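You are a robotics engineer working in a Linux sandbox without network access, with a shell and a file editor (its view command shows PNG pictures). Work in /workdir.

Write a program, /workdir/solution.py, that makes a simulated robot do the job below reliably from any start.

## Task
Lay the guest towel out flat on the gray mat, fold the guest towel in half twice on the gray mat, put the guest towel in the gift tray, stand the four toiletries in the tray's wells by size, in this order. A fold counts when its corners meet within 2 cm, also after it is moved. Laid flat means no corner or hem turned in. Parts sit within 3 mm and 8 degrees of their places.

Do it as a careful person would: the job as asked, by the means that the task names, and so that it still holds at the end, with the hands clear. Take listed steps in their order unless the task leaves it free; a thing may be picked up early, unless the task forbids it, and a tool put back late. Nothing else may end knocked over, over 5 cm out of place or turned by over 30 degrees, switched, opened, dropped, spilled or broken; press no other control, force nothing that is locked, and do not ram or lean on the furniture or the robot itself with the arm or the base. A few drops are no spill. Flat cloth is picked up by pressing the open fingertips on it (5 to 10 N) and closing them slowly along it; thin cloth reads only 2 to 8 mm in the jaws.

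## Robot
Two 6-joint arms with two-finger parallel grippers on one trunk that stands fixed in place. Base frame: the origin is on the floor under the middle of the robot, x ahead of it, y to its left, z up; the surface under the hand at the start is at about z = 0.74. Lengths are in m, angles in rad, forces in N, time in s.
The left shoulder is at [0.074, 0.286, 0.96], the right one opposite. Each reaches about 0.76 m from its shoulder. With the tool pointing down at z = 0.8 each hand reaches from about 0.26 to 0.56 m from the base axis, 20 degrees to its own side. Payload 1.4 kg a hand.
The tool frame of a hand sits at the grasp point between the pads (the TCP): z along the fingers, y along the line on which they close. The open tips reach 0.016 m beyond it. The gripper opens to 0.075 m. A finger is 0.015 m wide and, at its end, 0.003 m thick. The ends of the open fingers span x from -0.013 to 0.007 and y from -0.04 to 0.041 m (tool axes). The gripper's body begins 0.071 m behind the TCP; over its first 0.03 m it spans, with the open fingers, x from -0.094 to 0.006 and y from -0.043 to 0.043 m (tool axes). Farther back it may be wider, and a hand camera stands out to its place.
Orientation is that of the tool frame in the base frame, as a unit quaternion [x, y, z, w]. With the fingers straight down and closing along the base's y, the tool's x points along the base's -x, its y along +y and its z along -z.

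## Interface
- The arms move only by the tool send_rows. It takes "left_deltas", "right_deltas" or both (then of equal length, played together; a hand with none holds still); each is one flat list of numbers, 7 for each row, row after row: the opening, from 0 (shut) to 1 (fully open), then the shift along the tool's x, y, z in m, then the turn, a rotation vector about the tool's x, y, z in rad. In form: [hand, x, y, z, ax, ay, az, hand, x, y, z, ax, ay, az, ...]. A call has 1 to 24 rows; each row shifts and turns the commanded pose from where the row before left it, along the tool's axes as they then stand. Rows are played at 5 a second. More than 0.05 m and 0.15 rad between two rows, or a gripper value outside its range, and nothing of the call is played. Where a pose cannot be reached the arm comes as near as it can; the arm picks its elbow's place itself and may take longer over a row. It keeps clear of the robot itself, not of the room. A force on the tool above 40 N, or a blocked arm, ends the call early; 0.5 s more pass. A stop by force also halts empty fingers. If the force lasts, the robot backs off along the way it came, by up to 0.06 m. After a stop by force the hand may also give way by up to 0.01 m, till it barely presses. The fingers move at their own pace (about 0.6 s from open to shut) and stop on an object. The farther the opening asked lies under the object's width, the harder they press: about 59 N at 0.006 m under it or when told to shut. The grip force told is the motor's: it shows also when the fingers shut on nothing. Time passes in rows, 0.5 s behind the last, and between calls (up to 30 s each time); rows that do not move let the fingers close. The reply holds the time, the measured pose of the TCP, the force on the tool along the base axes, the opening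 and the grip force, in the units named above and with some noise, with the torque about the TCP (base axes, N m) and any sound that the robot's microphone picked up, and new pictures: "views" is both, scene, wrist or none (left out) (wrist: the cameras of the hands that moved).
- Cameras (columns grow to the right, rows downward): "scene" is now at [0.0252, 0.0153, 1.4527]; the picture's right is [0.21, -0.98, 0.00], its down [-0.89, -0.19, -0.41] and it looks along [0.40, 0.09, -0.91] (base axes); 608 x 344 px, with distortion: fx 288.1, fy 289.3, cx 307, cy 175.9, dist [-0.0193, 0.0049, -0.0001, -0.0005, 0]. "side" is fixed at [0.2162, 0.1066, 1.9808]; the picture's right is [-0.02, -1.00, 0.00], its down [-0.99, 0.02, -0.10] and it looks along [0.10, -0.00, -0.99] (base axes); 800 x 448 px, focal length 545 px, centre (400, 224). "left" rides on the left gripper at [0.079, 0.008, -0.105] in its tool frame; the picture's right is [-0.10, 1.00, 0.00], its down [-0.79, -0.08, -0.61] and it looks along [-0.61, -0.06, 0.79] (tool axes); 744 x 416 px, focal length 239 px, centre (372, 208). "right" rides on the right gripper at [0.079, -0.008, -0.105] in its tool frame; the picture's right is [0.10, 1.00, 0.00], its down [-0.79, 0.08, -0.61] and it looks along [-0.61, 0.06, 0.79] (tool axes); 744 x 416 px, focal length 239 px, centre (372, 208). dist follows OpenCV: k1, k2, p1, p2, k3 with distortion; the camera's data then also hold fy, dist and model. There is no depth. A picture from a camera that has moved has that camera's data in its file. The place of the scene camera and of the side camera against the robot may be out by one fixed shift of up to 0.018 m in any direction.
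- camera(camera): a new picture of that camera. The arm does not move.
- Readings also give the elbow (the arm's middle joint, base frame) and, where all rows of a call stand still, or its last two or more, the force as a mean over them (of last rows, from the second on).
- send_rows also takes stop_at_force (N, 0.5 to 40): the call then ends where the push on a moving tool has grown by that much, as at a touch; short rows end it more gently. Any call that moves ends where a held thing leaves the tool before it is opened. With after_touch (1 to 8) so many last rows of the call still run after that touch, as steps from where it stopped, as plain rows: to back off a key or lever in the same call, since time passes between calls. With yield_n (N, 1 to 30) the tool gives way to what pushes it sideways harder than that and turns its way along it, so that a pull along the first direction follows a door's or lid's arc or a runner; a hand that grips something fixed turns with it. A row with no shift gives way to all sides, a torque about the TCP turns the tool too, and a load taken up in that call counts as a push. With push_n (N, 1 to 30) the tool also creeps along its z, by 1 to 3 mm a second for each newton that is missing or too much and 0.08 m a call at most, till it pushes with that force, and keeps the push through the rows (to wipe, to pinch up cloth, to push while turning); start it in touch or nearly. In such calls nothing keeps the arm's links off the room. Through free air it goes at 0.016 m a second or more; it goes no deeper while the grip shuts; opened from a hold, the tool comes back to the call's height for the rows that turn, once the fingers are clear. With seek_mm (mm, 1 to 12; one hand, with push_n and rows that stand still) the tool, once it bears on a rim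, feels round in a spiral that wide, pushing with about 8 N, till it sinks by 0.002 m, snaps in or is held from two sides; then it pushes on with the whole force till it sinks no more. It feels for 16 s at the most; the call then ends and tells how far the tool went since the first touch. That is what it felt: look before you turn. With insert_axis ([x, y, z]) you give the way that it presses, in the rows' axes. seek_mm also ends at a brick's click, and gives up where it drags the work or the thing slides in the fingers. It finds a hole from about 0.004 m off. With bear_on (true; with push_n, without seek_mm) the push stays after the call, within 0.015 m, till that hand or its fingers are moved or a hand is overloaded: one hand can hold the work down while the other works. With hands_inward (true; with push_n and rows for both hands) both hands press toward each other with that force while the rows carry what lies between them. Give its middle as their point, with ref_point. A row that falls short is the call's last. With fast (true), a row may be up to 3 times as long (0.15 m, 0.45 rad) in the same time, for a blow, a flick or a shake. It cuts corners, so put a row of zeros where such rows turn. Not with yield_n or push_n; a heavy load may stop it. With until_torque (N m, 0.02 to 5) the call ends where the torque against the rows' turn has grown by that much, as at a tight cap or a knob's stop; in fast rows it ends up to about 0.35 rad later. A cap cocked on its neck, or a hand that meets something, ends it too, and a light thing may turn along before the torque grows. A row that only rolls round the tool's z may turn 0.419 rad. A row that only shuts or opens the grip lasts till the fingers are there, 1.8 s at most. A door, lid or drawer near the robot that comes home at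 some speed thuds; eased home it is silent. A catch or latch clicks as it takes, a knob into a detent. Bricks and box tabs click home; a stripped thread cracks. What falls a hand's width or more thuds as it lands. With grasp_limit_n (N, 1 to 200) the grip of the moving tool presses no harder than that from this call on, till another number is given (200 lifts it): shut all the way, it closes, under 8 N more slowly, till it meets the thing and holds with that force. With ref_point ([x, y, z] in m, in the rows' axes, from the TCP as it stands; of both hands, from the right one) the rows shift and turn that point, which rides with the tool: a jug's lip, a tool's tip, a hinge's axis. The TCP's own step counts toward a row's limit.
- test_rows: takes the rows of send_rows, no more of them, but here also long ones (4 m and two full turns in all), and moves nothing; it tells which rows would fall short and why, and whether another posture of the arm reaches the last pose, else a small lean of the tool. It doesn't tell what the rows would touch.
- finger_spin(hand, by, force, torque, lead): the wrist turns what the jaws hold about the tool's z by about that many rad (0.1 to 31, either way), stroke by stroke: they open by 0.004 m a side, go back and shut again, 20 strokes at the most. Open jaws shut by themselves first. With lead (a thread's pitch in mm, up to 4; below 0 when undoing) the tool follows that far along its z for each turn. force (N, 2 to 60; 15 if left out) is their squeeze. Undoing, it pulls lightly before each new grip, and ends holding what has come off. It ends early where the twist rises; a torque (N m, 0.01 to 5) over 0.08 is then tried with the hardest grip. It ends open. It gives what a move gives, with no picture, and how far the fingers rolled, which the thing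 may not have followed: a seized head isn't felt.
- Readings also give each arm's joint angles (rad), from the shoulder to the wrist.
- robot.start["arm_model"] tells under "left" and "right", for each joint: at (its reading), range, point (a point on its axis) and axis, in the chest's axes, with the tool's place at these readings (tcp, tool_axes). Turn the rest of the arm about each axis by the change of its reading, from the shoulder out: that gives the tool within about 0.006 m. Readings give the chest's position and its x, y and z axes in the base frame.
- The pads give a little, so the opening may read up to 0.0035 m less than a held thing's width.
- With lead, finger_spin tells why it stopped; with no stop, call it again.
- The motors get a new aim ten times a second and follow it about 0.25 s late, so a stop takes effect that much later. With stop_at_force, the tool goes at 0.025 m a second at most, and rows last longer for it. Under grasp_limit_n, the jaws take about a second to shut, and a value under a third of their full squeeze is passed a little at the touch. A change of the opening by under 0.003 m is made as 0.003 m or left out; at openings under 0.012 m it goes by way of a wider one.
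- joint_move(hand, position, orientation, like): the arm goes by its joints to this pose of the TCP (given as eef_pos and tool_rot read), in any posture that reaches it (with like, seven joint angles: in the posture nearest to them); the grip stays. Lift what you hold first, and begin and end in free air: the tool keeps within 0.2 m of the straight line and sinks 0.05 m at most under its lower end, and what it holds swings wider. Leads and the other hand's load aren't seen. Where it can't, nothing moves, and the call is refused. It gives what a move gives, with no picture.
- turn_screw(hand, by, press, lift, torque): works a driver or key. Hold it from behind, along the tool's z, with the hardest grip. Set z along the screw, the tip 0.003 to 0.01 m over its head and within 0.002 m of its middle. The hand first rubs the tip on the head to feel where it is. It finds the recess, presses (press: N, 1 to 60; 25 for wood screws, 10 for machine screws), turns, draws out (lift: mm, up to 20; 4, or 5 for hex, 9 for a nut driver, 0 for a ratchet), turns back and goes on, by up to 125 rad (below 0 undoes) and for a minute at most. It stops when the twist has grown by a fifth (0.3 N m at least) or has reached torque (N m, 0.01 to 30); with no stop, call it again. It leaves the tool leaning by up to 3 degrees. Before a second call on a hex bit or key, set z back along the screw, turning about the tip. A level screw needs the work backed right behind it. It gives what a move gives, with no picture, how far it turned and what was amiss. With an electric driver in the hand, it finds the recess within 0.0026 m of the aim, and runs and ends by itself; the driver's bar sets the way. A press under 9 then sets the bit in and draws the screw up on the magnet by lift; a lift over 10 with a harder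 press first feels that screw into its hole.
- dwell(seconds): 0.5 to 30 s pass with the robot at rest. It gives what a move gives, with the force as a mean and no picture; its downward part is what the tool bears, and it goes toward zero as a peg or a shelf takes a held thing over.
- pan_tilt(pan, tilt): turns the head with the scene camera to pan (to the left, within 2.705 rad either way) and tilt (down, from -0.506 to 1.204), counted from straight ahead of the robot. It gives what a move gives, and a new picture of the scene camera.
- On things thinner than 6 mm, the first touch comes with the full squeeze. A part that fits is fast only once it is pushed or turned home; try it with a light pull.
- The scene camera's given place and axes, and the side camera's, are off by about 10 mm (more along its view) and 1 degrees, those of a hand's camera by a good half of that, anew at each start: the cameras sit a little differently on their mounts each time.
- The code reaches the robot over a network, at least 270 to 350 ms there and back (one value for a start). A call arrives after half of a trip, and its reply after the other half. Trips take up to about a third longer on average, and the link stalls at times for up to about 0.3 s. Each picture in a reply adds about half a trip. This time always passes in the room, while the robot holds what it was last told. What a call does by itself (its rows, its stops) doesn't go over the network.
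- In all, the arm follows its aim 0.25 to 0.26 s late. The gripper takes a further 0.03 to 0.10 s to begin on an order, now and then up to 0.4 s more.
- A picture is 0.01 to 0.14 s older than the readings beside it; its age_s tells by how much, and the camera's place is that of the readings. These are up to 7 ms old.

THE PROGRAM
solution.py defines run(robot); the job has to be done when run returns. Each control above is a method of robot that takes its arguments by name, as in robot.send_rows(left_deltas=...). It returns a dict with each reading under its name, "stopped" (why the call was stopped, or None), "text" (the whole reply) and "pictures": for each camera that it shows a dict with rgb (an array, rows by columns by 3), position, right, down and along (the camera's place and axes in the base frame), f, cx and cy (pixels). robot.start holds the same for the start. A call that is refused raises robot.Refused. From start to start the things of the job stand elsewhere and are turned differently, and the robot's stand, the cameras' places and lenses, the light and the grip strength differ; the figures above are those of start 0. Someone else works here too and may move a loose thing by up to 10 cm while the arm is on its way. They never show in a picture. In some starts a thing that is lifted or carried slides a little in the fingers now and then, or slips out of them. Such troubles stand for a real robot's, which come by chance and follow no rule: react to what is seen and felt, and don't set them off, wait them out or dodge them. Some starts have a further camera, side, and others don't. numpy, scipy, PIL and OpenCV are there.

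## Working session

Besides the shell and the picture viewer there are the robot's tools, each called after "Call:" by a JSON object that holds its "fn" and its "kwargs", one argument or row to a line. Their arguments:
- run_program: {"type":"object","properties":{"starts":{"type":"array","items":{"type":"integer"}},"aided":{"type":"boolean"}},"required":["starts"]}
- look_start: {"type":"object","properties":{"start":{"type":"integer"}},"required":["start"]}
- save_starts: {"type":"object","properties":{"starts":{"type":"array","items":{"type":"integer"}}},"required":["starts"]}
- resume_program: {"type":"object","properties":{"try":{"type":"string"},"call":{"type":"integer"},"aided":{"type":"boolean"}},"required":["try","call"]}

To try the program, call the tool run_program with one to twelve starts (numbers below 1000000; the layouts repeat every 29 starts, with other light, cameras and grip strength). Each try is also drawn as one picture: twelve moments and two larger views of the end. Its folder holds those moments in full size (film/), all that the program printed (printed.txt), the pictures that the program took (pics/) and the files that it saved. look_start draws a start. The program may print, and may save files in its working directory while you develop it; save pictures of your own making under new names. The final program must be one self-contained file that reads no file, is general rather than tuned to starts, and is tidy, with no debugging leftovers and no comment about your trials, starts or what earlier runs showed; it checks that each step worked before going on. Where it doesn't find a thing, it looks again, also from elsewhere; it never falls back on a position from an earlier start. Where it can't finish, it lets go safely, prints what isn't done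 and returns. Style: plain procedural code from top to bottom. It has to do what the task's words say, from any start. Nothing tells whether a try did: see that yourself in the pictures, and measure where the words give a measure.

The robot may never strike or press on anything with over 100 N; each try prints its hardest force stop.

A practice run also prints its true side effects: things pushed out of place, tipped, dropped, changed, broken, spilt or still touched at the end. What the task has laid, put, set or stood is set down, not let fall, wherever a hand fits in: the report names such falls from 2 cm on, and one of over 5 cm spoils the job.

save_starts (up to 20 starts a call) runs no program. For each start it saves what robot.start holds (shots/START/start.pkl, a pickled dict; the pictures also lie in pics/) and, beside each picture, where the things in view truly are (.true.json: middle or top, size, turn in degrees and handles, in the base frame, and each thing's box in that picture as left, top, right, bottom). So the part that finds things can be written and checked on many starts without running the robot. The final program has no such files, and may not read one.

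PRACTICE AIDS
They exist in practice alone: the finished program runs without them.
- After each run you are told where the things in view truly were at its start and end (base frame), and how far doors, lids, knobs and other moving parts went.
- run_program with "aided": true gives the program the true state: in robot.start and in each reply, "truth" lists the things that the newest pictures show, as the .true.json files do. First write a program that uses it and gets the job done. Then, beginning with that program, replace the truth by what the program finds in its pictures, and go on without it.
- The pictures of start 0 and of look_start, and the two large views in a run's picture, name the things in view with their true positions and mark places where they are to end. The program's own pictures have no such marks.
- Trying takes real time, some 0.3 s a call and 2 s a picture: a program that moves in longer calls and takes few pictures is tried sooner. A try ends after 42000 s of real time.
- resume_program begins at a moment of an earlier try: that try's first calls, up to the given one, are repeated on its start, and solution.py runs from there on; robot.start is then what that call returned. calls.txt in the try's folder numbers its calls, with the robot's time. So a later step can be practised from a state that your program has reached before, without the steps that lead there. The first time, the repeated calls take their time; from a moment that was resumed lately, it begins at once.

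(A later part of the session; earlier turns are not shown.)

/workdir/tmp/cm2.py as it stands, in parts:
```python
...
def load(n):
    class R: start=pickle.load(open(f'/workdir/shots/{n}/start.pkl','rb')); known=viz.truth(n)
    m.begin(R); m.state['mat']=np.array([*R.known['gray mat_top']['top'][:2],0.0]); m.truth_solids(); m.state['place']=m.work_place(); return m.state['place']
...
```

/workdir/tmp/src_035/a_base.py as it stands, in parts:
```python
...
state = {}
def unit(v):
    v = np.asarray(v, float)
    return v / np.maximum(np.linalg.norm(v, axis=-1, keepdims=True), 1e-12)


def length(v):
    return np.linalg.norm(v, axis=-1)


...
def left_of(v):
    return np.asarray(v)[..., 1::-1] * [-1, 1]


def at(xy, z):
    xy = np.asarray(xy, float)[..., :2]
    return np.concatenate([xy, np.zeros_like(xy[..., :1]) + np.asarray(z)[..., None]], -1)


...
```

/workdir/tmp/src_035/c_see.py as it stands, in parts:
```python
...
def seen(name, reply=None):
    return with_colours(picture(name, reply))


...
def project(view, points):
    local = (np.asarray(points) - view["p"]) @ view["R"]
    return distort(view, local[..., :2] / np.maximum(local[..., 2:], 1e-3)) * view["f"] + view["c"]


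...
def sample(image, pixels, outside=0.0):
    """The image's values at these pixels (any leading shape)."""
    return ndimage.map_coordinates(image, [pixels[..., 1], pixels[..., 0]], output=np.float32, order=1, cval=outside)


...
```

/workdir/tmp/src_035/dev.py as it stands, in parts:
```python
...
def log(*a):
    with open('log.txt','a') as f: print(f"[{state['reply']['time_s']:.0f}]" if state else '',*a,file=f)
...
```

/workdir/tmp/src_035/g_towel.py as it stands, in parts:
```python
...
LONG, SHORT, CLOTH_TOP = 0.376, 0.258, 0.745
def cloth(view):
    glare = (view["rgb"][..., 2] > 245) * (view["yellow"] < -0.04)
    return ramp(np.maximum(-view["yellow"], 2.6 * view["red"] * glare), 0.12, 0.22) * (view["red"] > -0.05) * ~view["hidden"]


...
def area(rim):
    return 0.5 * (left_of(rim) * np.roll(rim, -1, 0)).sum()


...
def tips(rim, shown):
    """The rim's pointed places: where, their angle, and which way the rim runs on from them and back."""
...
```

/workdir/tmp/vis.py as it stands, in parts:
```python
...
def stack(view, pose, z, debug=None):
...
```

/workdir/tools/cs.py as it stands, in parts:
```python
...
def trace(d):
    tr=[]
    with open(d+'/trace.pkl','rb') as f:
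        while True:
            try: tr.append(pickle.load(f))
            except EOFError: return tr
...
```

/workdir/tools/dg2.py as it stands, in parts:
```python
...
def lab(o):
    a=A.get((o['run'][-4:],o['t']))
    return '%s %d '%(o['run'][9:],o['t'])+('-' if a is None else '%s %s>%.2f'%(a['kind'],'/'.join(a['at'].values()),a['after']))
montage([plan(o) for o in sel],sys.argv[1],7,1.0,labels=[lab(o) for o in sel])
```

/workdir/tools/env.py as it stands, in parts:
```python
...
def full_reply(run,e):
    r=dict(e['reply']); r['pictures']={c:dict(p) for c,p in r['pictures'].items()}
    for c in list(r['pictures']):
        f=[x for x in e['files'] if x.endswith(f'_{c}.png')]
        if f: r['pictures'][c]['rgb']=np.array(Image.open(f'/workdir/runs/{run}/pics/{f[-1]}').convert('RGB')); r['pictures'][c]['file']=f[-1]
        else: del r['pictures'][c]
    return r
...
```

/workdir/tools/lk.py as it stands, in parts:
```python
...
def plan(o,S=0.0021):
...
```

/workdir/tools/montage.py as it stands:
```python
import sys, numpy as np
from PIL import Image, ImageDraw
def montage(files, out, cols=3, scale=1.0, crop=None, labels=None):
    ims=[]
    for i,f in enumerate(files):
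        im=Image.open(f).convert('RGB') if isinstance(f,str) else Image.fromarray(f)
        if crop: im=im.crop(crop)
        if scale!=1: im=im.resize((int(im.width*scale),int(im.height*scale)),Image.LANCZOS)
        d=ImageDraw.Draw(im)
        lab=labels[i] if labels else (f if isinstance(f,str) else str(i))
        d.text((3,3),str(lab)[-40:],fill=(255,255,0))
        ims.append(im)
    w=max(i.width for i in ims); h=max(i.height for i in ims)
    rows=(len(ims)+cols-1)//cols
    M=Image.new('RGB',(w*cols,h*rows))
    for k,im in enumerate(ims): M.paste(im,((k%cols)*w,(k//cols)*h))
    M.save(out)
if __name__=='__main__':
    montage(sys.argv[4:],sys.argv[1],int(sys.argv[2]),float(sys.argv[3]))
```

```bash
cd /workdir; sed -n 110,150p src/c_see.py; cat > tools/tp.py <<'E'
# tp.py out first : twin-peak states with the edge evidence for either apex lying on top
import sys; sys.path.insert(0,'/workdir/tools')
from lk import *
A={(a['run'],a['t']):a for a in pickle.load(open('/workdir/tmp/acts.pkl','rb'))}
def view_of(o):
    e={x['n']:x for x in trace(o['run'])}; cur={}
    for n in sorted(e):
        if n<=o['n']: cur={**cur,**e[n]['reply']}
    state.clear(); state.update(e[o['n']]['st']); r={**cur,**full_reply(o['run'],e[o['n']])}; state['reply']=r; return seen('scene',r)
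def twin(o):
    c=o['c'][:,:2]; d=length(c[:2]-c[2:]); k=d.argmax()
    if d[k]<0.39: return None
    l,r=sorted([c[k],c[k+2]],key=lambda p:-p[1]); ap=sorted([c[1-k],c[3-k]],key=lambda p:-p[1])
    h=[(p-r)@-left_of(unit(l-r)) for p in ap]
    return (l,r,ap) if min(h)>0.1 and area(o['rim'])/LONG/SHORT<0.7 else None
sel=[o for o in L if o['prev']=='spread' and o['rim'] is not None and twin(o)]
pickle.dump([(o,view_of(o)) for o in sel],open('/workdir/tmp/twins.pkl','wb')); print(len(sel))
E
python tools/tp.py
```

```text
    return np.clip((value - low) / (high - low), 0, 1)


def with_colours(view):
    """Add lightness, red and yellow tint (zero on the mat), and what the camera's own hand hides."""
    level = np.log(cv2.GaussianBlur(view["rgb"].astype(np.float32), (0, 0), 0.7) + 6)
    light, red, yellow = level.mean(2), level[..., 0] - level[..., 1], level[..., 1] - level[..., 2]
    gray = (np.hypot(red, yellow) < 0.17) & (light >= np.median(light))
    guess = (np.median(red[gray]), np.median(yellow[gray])) if gray.any() else (0.0, 0.0)
    cast = state["cast"].get(view["name"], guess)
    red, yellow = red - cast[0], yellow - cast[1]
    hidden = np.zeros(light.shape, bool)
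    if view["name"] in HANDS:
        p, R = view["tool"]
        body = np.array([[0.006, y, z] for y in (-0.05, 0.05) for z in (-0.058, -0.11)])
        for part in (finger_points(view["jaw"], 1), finger_points(view["jaw"], -1), body):
            hidden |= covered(view, p + part @ R.T)
        hidden = grown(hidden, 4)
    brown = ramp(red, 0.06, 0.16) * ramp(1.1 * red - yellow, -0.02, 0.06) * ramp(yellow, -0.02, 0.04)
    maps = [light, 1.5 * np.clip(yellow, 0, 0.6), cv2.GaussianBlur(brown, (0, 0), 0.7)]
    return {**view, "light": light, "red": red, "yellow": yellow, "cast": cast, "hidden": hidden, "maps": maps}


def fingertip_pixels(rgb):
    value = cv2.GaussianBlur(rgb.astype(np.float32), (0, 0), 0.7).max(2)
    tips = []
    for x0, x1 in ((255, 365), (380, 490)):
        part = value[130:260, x0:x1]
        dark, light = np.percentile(part, [8, 80])
        labels, _ = ndimage.label(part < dark + min(0.45 * (light - dark), 35))
        foot = labels[-1][labels[-1] > 0]
        if not len(foot):
            return None
        ys, xs = np.nonzero(labels == np.bincount(foot).argmax())
        if ys.min() < 4:
            return None
        x = xs[ys <= ys.min() + 2].mean()
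        line = ys.min() + np.linspace(-4, 4, 81)
        column = ndimage.map_coordinates(part, [line, np.full(81, x)], order=1)
        tips.append((x + x0, line[np.argmax(column < (column[0] + column[-1]) / 2)] + 130))
    return np.array(tips)
40
```

```bash
cd /workdir; cat > tools/tp2.py <<'E'
import sys; sys.path.insert(0,'/workdir/tools')
from lk import *
A={(a['run'],a['t']):a for a in pickle.load(open('/workdir/tmp/acts.pkl','rb'))}
T=pickle.load(open('/workdir/tmp/twins.pkl','rb'))
def peaks(rim, shown):
    found = tips(rim, shown)
    right, left = (f(found, key=lambda tip: tip["at"][1]) for f in (min, max))
    base = left["at"] - right["at"]
    out={}
    for side,(beside,end) in dict(left=(left,right),right=(right,left)).items():
        near=[t for t in found if 0.19<length(t["at"]-beside["at"])<0.3 and 0.3<length(t["at"]-end["at"])<0.41 and t["angle"]<2.1 and (t["at"]-right["at"])@left_of(unit(base))<-0.1]
        if near and length(base)>0.385: out[side]=(min(near,key=lambda t:t["angle"]),end)
    return out
def hem_shows(view, rim, a, b):
    t=np.linspace(0.1,0.8,60)[:,None]; n=left_of(unit(b-a))
    inside=np.array([cv2.pointPolygonTest(rim.astype(np.float32),p,True) for p in (a+(b-a)*t).astype(np.float32).tolist()])>0.012
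    if inside.sum()<12: return 0.0,None
    t=t[inside]; best=(0,None)
    for u in np.arange(-0.02,0.021,0.002):
        for w in np.arange(-0.02,0.021,0.002):
            P=a+(b-a)*t+n*np.linspace(u,w,len(t))[:,None]
            f=[sample(view["light"],project(view,at(P+n*d,CLOTH_TOP))) for d in(-0.004,0,0.004)]
            s=max(abs(np.median(f[0]-f[2])),np.median((f[0]+f[2])-2*f[1]))
            if s>best[0]: best=(s,P)
    return best
ims=[];labs=[]
for o,v in T:
    pk=peaks(o['rim'],o['shown']); S=0.0021
    m=(o['rim'].min(0)+o['rim'].max(0))/2; i,j=np.mgrid[0:140,0:240]; P=np.stack([m[0]+(70-i)*S,m[1]+(120-j)*S],-1)
    px=project(v,at(P,0.748)); li=sample(v['light'],px); on=sample(cloth(v),px)>0.5
    im=np.repeat(np.clip(150+(li-np.median(li[on]))*900,0,255).astype(np.uint8)[...,None],3,2); im[~on]=(40,60,40)
    f=lambda p:(int(120-(p[1]-m[1])/S),int(70-(p[0]-m[0])/S))
    ev={}
    for s,(t,e) in pk.items():
        ev[s],Q=hem_shows(v,o['rim'],t['at'],e['at']); cv2.circle(im,f(t['at']),4,(255,0,0),1)
        if Q is not None: cv2.circle(im,f(Q[0]),2,(255,255,0),1); cv2.circle(im,f(Q[-1]),2,(255,255,0),1)
    a=A.get((o['run'][-4:],o['t']))
    ims.append(im); labs.append('%s L%s R%s '%(o['run'][9:],*['%d'%(1000*ev[s]) if s in ev else '-' for s in('left','right')])+('' if a is None else '%s %s>%.2f'%(a['kind'][:2],'/'.join(a['at'].values()),a['after'])))
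montage(ims,'/workdir/tmp/lk1.png',7,1.0,labels=labs)
E
python tools/tp2.py
```

```text
(no output)
```

View /workdir/tmp/lk1.png

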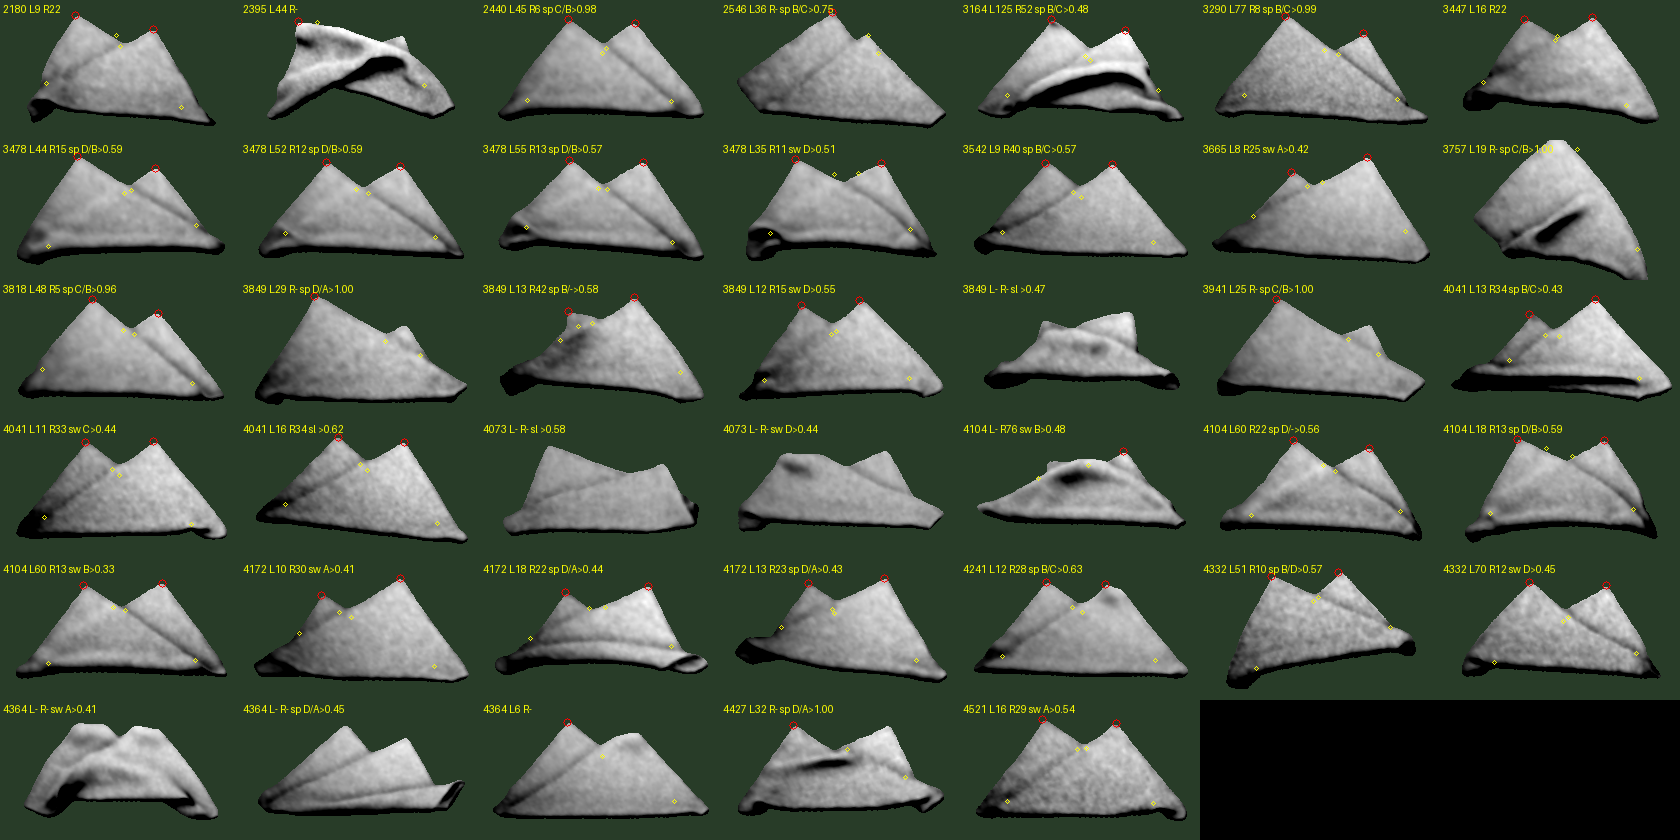

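```bash
cd /workdir; cat > tools/ep.py <<'E'
# ep.py : re-flatten episodes as action strings (tmp/acts.pkl)
import pickle,sys
A=pickle.load(open('/workdir/tmp/acts.pkl','rb')); eps=[]
for a in A:
    if a['first']: continue
    if not eps or eps[-1][-1]['run']!=a['run'] or eps[-1][-1]['flat'] or a['t']!=eps[-1][-1]['t']+eps[-1][-1]['dt']: eps.append([])
    eps[-1].append(a)
def s(a):
    k=a['kind']; t='/'.join(a['at'].get(h,'?') for h in 'lr')
    return {'swing':'w'+a['at'].get('l','?'),'spread':'['+t+']','MISS':'x','slide':'s'}[k]+('%d'%(100*a['after']) if k=='spread' else '')
for e in eps:
    if e[0]['r']>=sys.argv[1]: print(e[0]['run'],'%d'%(100*e[0]['op']),'%4d'%sum(a['dt'] for a in e),'F' if e[-1]['flat'] else '.',' '.join(s(a) for a in e)[:170])
E
python tools/ep.py 032
```

```text
3164 53  722 . [BA/CD]50 [BA/DC]50 [AB/DC]50 wCD [AB/CD]54 [B/C]48 [B/C]49 wA x wB [-/B]75 s s x s s x s s x
3195 53  249 F [BA/CD]52 [AB/DC]56 [AB/DC]69 wC [B/-]100
3195 53  210 F [BA/CD]51 [AB/DC]55 [AB/CD]61 [BA/D]100
3258 53  548 F [BA/CD]50 [AB/CD]52 [AB/CD]51 wCD x wB wD [-/D]63 [-/D]64 wD [A/D]100
3290 27  226 F wA wC x [A/C]62 [B/C]99
3321 39   42 . w-
3352 51  562 . [B/CD]60 [B/DC]54 [B/DC]54 [B/DC]55 wDC [B/C]73 [A/-]87 [A/D]87 [A/D]85 [A/-]86 [B/-]77
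3384 39  336 F w- [D/-]50 s wD [-/-]72 s s [A/D]99
3447 36  108 . wD [B/D]56
3478 54  249 F [BA/CD]50 [AB/DC]50 [AB/DC]50 wBA [D/A]100
3478 49  371 . [DC/AB]52 [CD/BA]60 [D/B]59 [D/B]59 [D/B]56 wD [A/D]54
3481 51  676 . wBA wDC [A/D]44 wD wB wD wBA wC wAB [D/A]76 [D/A]79 [C/-]82 wC
3511 26  115 F wCAB [D/-]99
3511 51  337 . wDC [B/D]76 [-/D]84 s [-/D]84 [-/D]86 [-/D]86
3542 52  316 F wBA wC [A/C]59 [B/C]56 [B/C]96 [A/-]99
3542 52   87 . wAB wC
3573 51  153 F wAB [D/-]74 [C/A]100
3573 26  264 . wABCD s [-/-]56 [B/DC]55 [AB/DC]56 wCD
3603 26  354 F wDACB w- w- wC x wB w- wA [D/A]100
3603 52   41 . wCD
3634 30  204 F wCAB [DC/AB]54 [-/-]56 [CD/B]100
3634 28   43 . wADC
3665 52  624 . wBA wCD x s s [A/C]62 wA w- [A/D]56 [A/-]56 [A/D]56 wA wD wB x s
3695 27  425 F wCAB [-/BA]59 [-/-]61 [-/-]61 w- [B/-]68 [A/C]86 [A/-]99
3726 26  628 . wABCD w- wAC x wB [-/-]84 [C/B]83 wB [-/B]82 [C/B]86 [C/B]86 [C/B]87 [C/-]83
3757 51  560 F wBA x w- w- wAB wDC wA wCD w- wD wB [-/B]67 [C/B]100
3788 52  240 F wBA wD x [A/D]83 [A/-]99
3788 39  168 . wAB wD wB wD
3818 28  291 F wBAC w- wBA [D/B]59 [C/B]96 [C/-]99
3849 28  162 F wCAB [C/A]64 [D/A]100
3849 51  607 . wDC [-/CD]49 w- [D/A]51 wD [B/D]56 [B/-]52 [B/-]57 wD [B/D]41 s x wB
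3880 26  339 F wBDCA w- wA [BD/A]95 [D/-]94 [D/A]63 [C/B]100
3880 28  210 F wABCD [AB/CD]51 [-/-]50 [AB/-]99
3910 26  347 F w- w- [-/C]50 [-/D]50 w- [D/-]70 [C/A]100
3910 27  258 F wBDC x [CD/-]65 [D/-]100 [D/-]99
3910 51   44 . wCD
3941 27  291 F wCBDA w- [B/-]69 wB [D/B]57 [C/B]100
3941 25  218 F wADBC [-/CD]61 s [B/-]62 [AB/-]99
3972 52  292 F wBA [CD/AB]56 [D/-]59 [C/B]99 [C/B]100
3972 27  282 F w- w- wB wAD [C/A]54 [D/A]99
3972 26  238 . wCDAB [-/CD]49 w- wD [A/D]46
3973 27  380 F wCAB w- wBAD [A/D]85 [A/D]81 [A/-]86 [-/D]84 [B/C]99
3973 27  159 F wACDB [D/CBA]85 [D/-]100
4005 51  476 F wBA [C/B]86 [C/B]88 [C/B]52 [C/-]52 [C/-]83 wD [B/D]47 [A/D]100
4005 51  156 F wAB [DB/A]84 [D/A]100
4005 26  106 . wCADB [BA/DC]66
4041 52  763 F wBA [-/AB]44 wC [A/C]56 [B/C]43 [-/C]64 [A/CD]63 wC [A/C]61 s [B/C]44 [B/C]48 wB [D/B]45 [C/B]100
4041 35   60 . s wA
4073 27  232 F wDCAB [DC/BA]61 [D/-]54 s [C/B]100
4073 52  697 . wCD [-/CD]60 [A/-]87 [B/C]86 [B/C]65 [B/C]73 [B/-]70 [B/-]74 wB [D/B]56 wB [D/B]54 wD [B/D]48
4104 27  166 F wDBAC s [AB/DC]73 [A/D]98
4104 28   46 . wDBA
4138 26  339 F wDCAB w- wBA [D/B]52 [C/B]94 [C/-]97 [C/-]99
4138 53  311 F wCD [A/CD]39 wC [A/C]46 [B/C]94 [B/-]99
4172 53  252 F wBA [-/AB]62 [-/-]62 wC [A/D]99
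4172 51  725 . wAB [-/BA]35 wBA [C/A]62 wA [C/A]49 [D/A]44 wA [C/A]56 [D/A]43 [D/-]45 wA [C/A]52
4178 26  212 F wDABC w- x wBCA [C/A]100
4178 26  156 . wABDC [-/DC]56 [BA/-]88
4210 27  247 F wDABC [-/AB]70 [C/-]88 [C/B]88 [D/A]98
4210 27  109 . wCBDA [B/DCA]46
4301 27  206 F wCAB [C/A]57 [D/A]93 [D/A]99
4301 34  208 . wADC [B/DC]64 [A/-]72 [A/D]71
4332 41  150 F wBA [DC/A]94 [D/A]100
4332 52  358 . wDC [B/D]56 [B/D]56 wD [B/D]46 wD [B/D]60
4364 51  763 . wBA wC [A/C]43 wC [A/C]49 wA [C/A]52 wA [C/A]54 wA [DC/A]53 [D/A]45 wA [C/A]61
4396 26  337 F wADBC w- wB [D/-]47 wD [B/D]65 [A/-]100
4396 32  114 . w- [DA/-]48
4427 26  416 F wADBC [-/AB]68 [-/A]69 [-/A]70 [-/-]70 wA [C/A]55 [D/A]100
4459 26  204 F wDCBA [-/BA]55 [D/-]67 [C/AB]99
4489 24  196 F wABC [-/AB]50 w- [A/D]100
4489 38  154 . w- [D/B]48 [C/B]67
4521 27  613 . wABC [C/AB]49 [C/BA]56 wC [A/C]62 wA x s w- wBA [D/B]50 [C/-]96 [C/-]84
```

```bash
cd /workdir; cat > tools/ep2.py <<'E'
# ep2.py out START:t0:t1 ... : plan views along episodes with the action that followed
import sys; sys.path.insert(0,'/workdir/tools')
from lk import *
A={(a['run'],a['t']):a for a in pickle.load(open('/workdir/tmp/acts.pkl','rb'))}
ims=[];labs=[]
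for w in sys.argv[2:]:
    s,t0,t1=w.split(':')
    for o in L:
        if o['run'].endswith('start'+s) and int(t0)<=o['t']<=int(t1) and o['rim'] is not None:
            a=A.get((s,o['t'])); ims.append(plan(o)); labs.append('%s %d '%(s,o['t'])+('-' if a is None else '%s %s>%.2f'%(a['kind'],'/'.join(a['at'].values()),a['after'])))
print(len(ims)); montage(ims[:42],sys.argv[1],7,1.0,labels=labs[:42])
E
python tools/ep2.py tmp/lk1.png 3726:500:1100 3973:400:800 4073:650:1000 4005:250:520 4427:450:760 4210:450:620 4301:850:1010 3511:700:1100
```

```text
44
```

View /workdir/tmp/lk1.png

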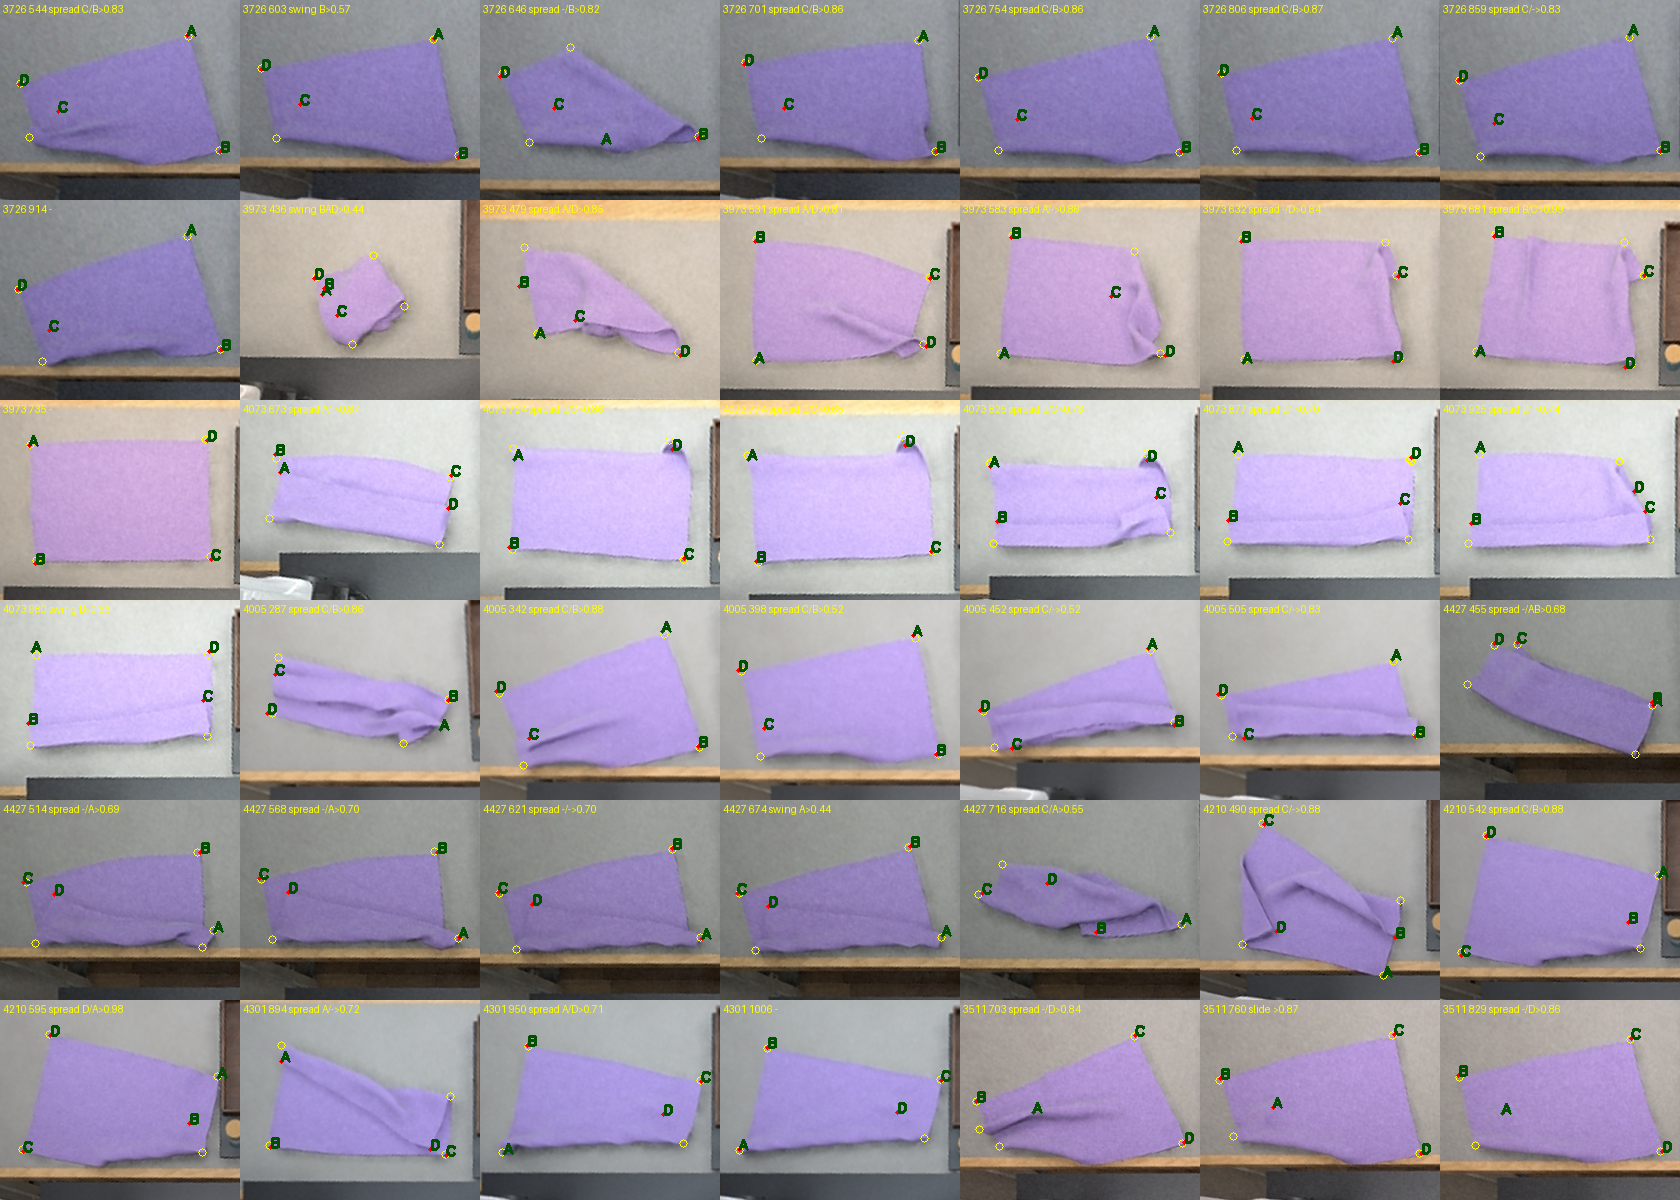

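```bash
cd /workdir; python - <<'E'
import pickle,numpy as np
A=pickle.load(open('tmp/acts.pkl','rb'))
v=[(np.hypot(*(a['spots']['r']-[.06,-.3])),a) for a in A if 'r' in a['spots']]
for r,a in sorted(v,key=lambda x:-x[0])[:34]: print(a['run'],a['t'],round(r,3),a['spots']['r'].round(2),a['spots'].get('l',np.zeros(2)).round(2),a['kind'],a['at'],a['w'].get('r'),a['op'],a['after'])
print(np.percentile([r for r,a in v],[10,50,75,90]))
E
grep -h -A1 -E '^\[[0-9]+\] place' runs/035*/log.txt | grep -v '^  #' | head -0; python - <<'E'
import sys; sys.path.insert(0,'/workdir/tools')
from env import *
for r in sorted(glob.glob('/workdir/runs/035*')):
    for l in open(r+'/log.txt'):
        if '] spread' in l: print(r[-4:],l[:150].strip()); break
E
```

```text
4172 335 0.684 [0.27 0.35] [0.28 0.62] spread {'l': '-', 'r': '-'} 6.0 0.62 0.62
2750 690 0.675 [0.33 0.32] [0.39 0.51] spread {'l': '-', 'r': '-'} 4.2 0.45 0.87
3258 211 0.672 [0.39 0.29] [0.35 0.6 ] spread {'l': 'BA', 'r': 'CD'} 3.4 0.53 0.5
3481 641 0.662 [0.26 0.33] [0.38 0.57] spread {'l': 'D', 'r': 'A'} 4.7 0.45 0.76
3910 528 0.656 [0.33 0.3 ] [0.35 0.59] spread {'l': 'D', 'r': '-'} 4.4 0.59 0.7
4104 90 0.654 [0.27 0.32] [0.44 0.56] spread {'l': 'D', 'r': 'A'} 4.5 0.47 1.0
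3352 466 0.65 [0.4  0.25] [0.43 0.52] spread {'l': 'B', 'r': 'CD'} 4.8 0.51 0.6
3481 778 0.644 [0.4  0.25] [0.43 0.44] spread {'l': 'C', 'r': '-'} 3.2 0.79 0.82
3321 345 0.643 [0.3 0.3] [0.31 0.6 ] spread {'l': 'B', 'r': '-'} 5.4 0.79 0.76
4104 892 0.642 [0.35 0.27] [0.45 0.56] spread {'l': 'AB', 'r': 'DC'} 4.1000000000000005 0.5 0.73
3849 1003 0.641 [0.3 0.3] [0.32 0.65] spread {'l': 'B', 'r': '-'} 6.8999999999999995 0.52 0.58
3447 538 0.64 [0.28 0.3 ] [0.28 0.56] spread {'l': 'B', 'r': '-'} 5.1000000000000005 0.86 0.98
2750 111 0.638 [0.27 0.3 ] [0.29 0.6 ] spread {'l': 'B', 'r': '-'} 4.2 0.87 1.0
3321 714 0.638 [0.35 0.27] [0.47 0.54] spread {'l': 'B', 'r': 'C'} 3.4 0.65 1.0
3478 661 0.637 [0.4  0.24] [0.38 0.56] spread {'l': 'DC', 'r': 'AB'} 4.2 0.49 0.52
3910 379 0.635 [0.32 0.28] [0.46 0.56] spread {'l': '-', 'r': 'C'} 6.0 0.53 0.5
3352 974 0.632 [0.45 0.19] [0.46 0.49] spread {'l': 'B', 'r': '-'} 4.1000000000000005 0.86 0.77
3258 106 0.631 [0.27 0.29] [0.29 0.58] spread {'l': 'B', 'r': 'C'} 5.0 0.84 0.98
3849 120 0.631 [0.31 0.28] [0.31 0.57] spread {'l': 'B', 'r': '-'} 4.6 0.84 0.97
3910 109 0.63 [0.28 0.29] [0.29 0.59] spread {'l': 'B', 'r': '-'} 4.8 0.84 1.0
4104 449 0.63 [0.34 0.26] [0.49 0.55] spread {'l': 'D', 'r': '-'} 4.5 0.48 0.55
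3258 266 0.63 [0.29 0.29] [0.26 0.59] spread {'l': 'AB', 'r': 'CD'} 2.7 0.5 0.52
3258 601 0.63 [0.27 0.3 ] [0.27 0.63] spread {'l': '-', 'r': 'D'} 5.8 0.63 0.64
3910 581 0.629 [0.37 0.25] [0.43 0.55] spread {'l': 'C', 'r': 'A'} 4.6 0.7 1.0
4041 947 0.629 [0.3  0.28] [0.21 0.55] spread {'l': 'C', 'r': 'B'} 2.7 0.45 1.0
4172 105 0.629 [0.28 0.29] [0.28 0.57] spread {'l': 'B', 'r': 'C'} 3.7 0.8 1.0
4104 947 0.628 [0.28 0.29] [0.32 0.59] spread {'l': 'A', 'r': 'D'} 2.7 0.73 0.98
4104 200 0.628 [0.3  0.28] [0.32 0.58] spread {'l': 'D', 'r': '-'} 4.1000000000000005 1.0 0.96
3910 991 0.628 [0.3  0.28] [0.34 0.56] spread {'l': 'CD', 'r': '-'} 4.8 0.4 0.65
2750 451 0.627 [0.32 0.27] [0.36 0.59] spread {'l': 'DC', 'r': '-'} 4.4 0.49 0.57
3321 768 0.626 [0.29 0.28] [0.3  0.58] spread {'l': 'B', 'r': '-'} 4.3 1.0 1.0
4104 507 0.625 [0.3  0.28] [0.32 0.62] spread {'l': 'D', 'r': '-'} 6.7 0.55 0.56
3849 943 0.625 [0.28 0.29] [0.31 0.59] spread {'l': 'B', 'r': '-'} 5.5 0.57 0.52
4041 496 0.624 [0.29 0.28] [0.29 0.57] spread {'l': '-', 'r': 'C'} 6.7 0.43 0.64
[0.50077881 0.55133929 0.57709371 0.61362285]
4178 [79] spread 0.01752135577447822 0.05 [np.float64(0.25), np.float64(0.7644472553253865)] [array([1.5688, 0.1   , 0.    ]), array([1.5688, 0.35  , 0.
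4210 [99] spread 0.020226819422077824 0.05 [np.float64(0.2669771560359221), np.float64(0.8221018613867188)] [array([1.5665, 0.1   , 0.    ]), array([1.5665
4241 [78] spread 0.00852867063014312 0.05 [np.float64(0.14400000000000002), np.float64(0.46446016451158406)] [array([1.5701, 0.    , 0.    ]), array([1.570
4301 [85] spread 0.017431298511474236 0.05 [np.float64(0.14400000000000002), np.float64(0.49946016451158404)] [array([1.5682, 0.    , 0.    ]), array([1.56
4332 [100] spread 0.01580649657943206 0.05 [np.float64(0.25), np.float64(0.8560863464278086)] [array([1.5684, 0.1   , 0.    ]), array([1.4934, 0.5   , 0.
4364 [84] spread 0.02048207410323044 0.05 [np.float64(0.25), np.float64(0.8957238622482728)] [array([1.5628, 0.1   , 0.    ]), array([1.5628, 0.35  , 0.
4396 [84] spread 0.010543966574310115 0.05 [np.float64(0.25), np.float64(0.6889543120718442)] [array([1.5723, 0.1   , 0.    ]), array([1.5723, 0.35  , 0.
4427 [101] spread 0.00940256848665566 0.05 [np.float64(0.28600000000000003), np.float64(0.8343449669678713)] [array([1.5688, 0.1   , 0.    ]), array([1.568
4459 [80] spread 0.00824861755380124 0.05 [np.float64(0.14400000000000002), np.float64(0.49946016451158404)] [array([1.5796, 0.    , 0.    ]), array([1.579
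4489 [82] spread 0.01762721229348585 0.05 [np.float64(0.21400000000000002), np.float64(0.6050000000000001)] [array([1.5723, 0.1   , 0.    ]), array([1.5723
4521 [82] spread 0.013988195208942511 0.05 [np.float64(0.18000000000000002), np.float64(0.7187817782917155)] [array([1.5651, 0.    , 0.    ]), array([1.565
```

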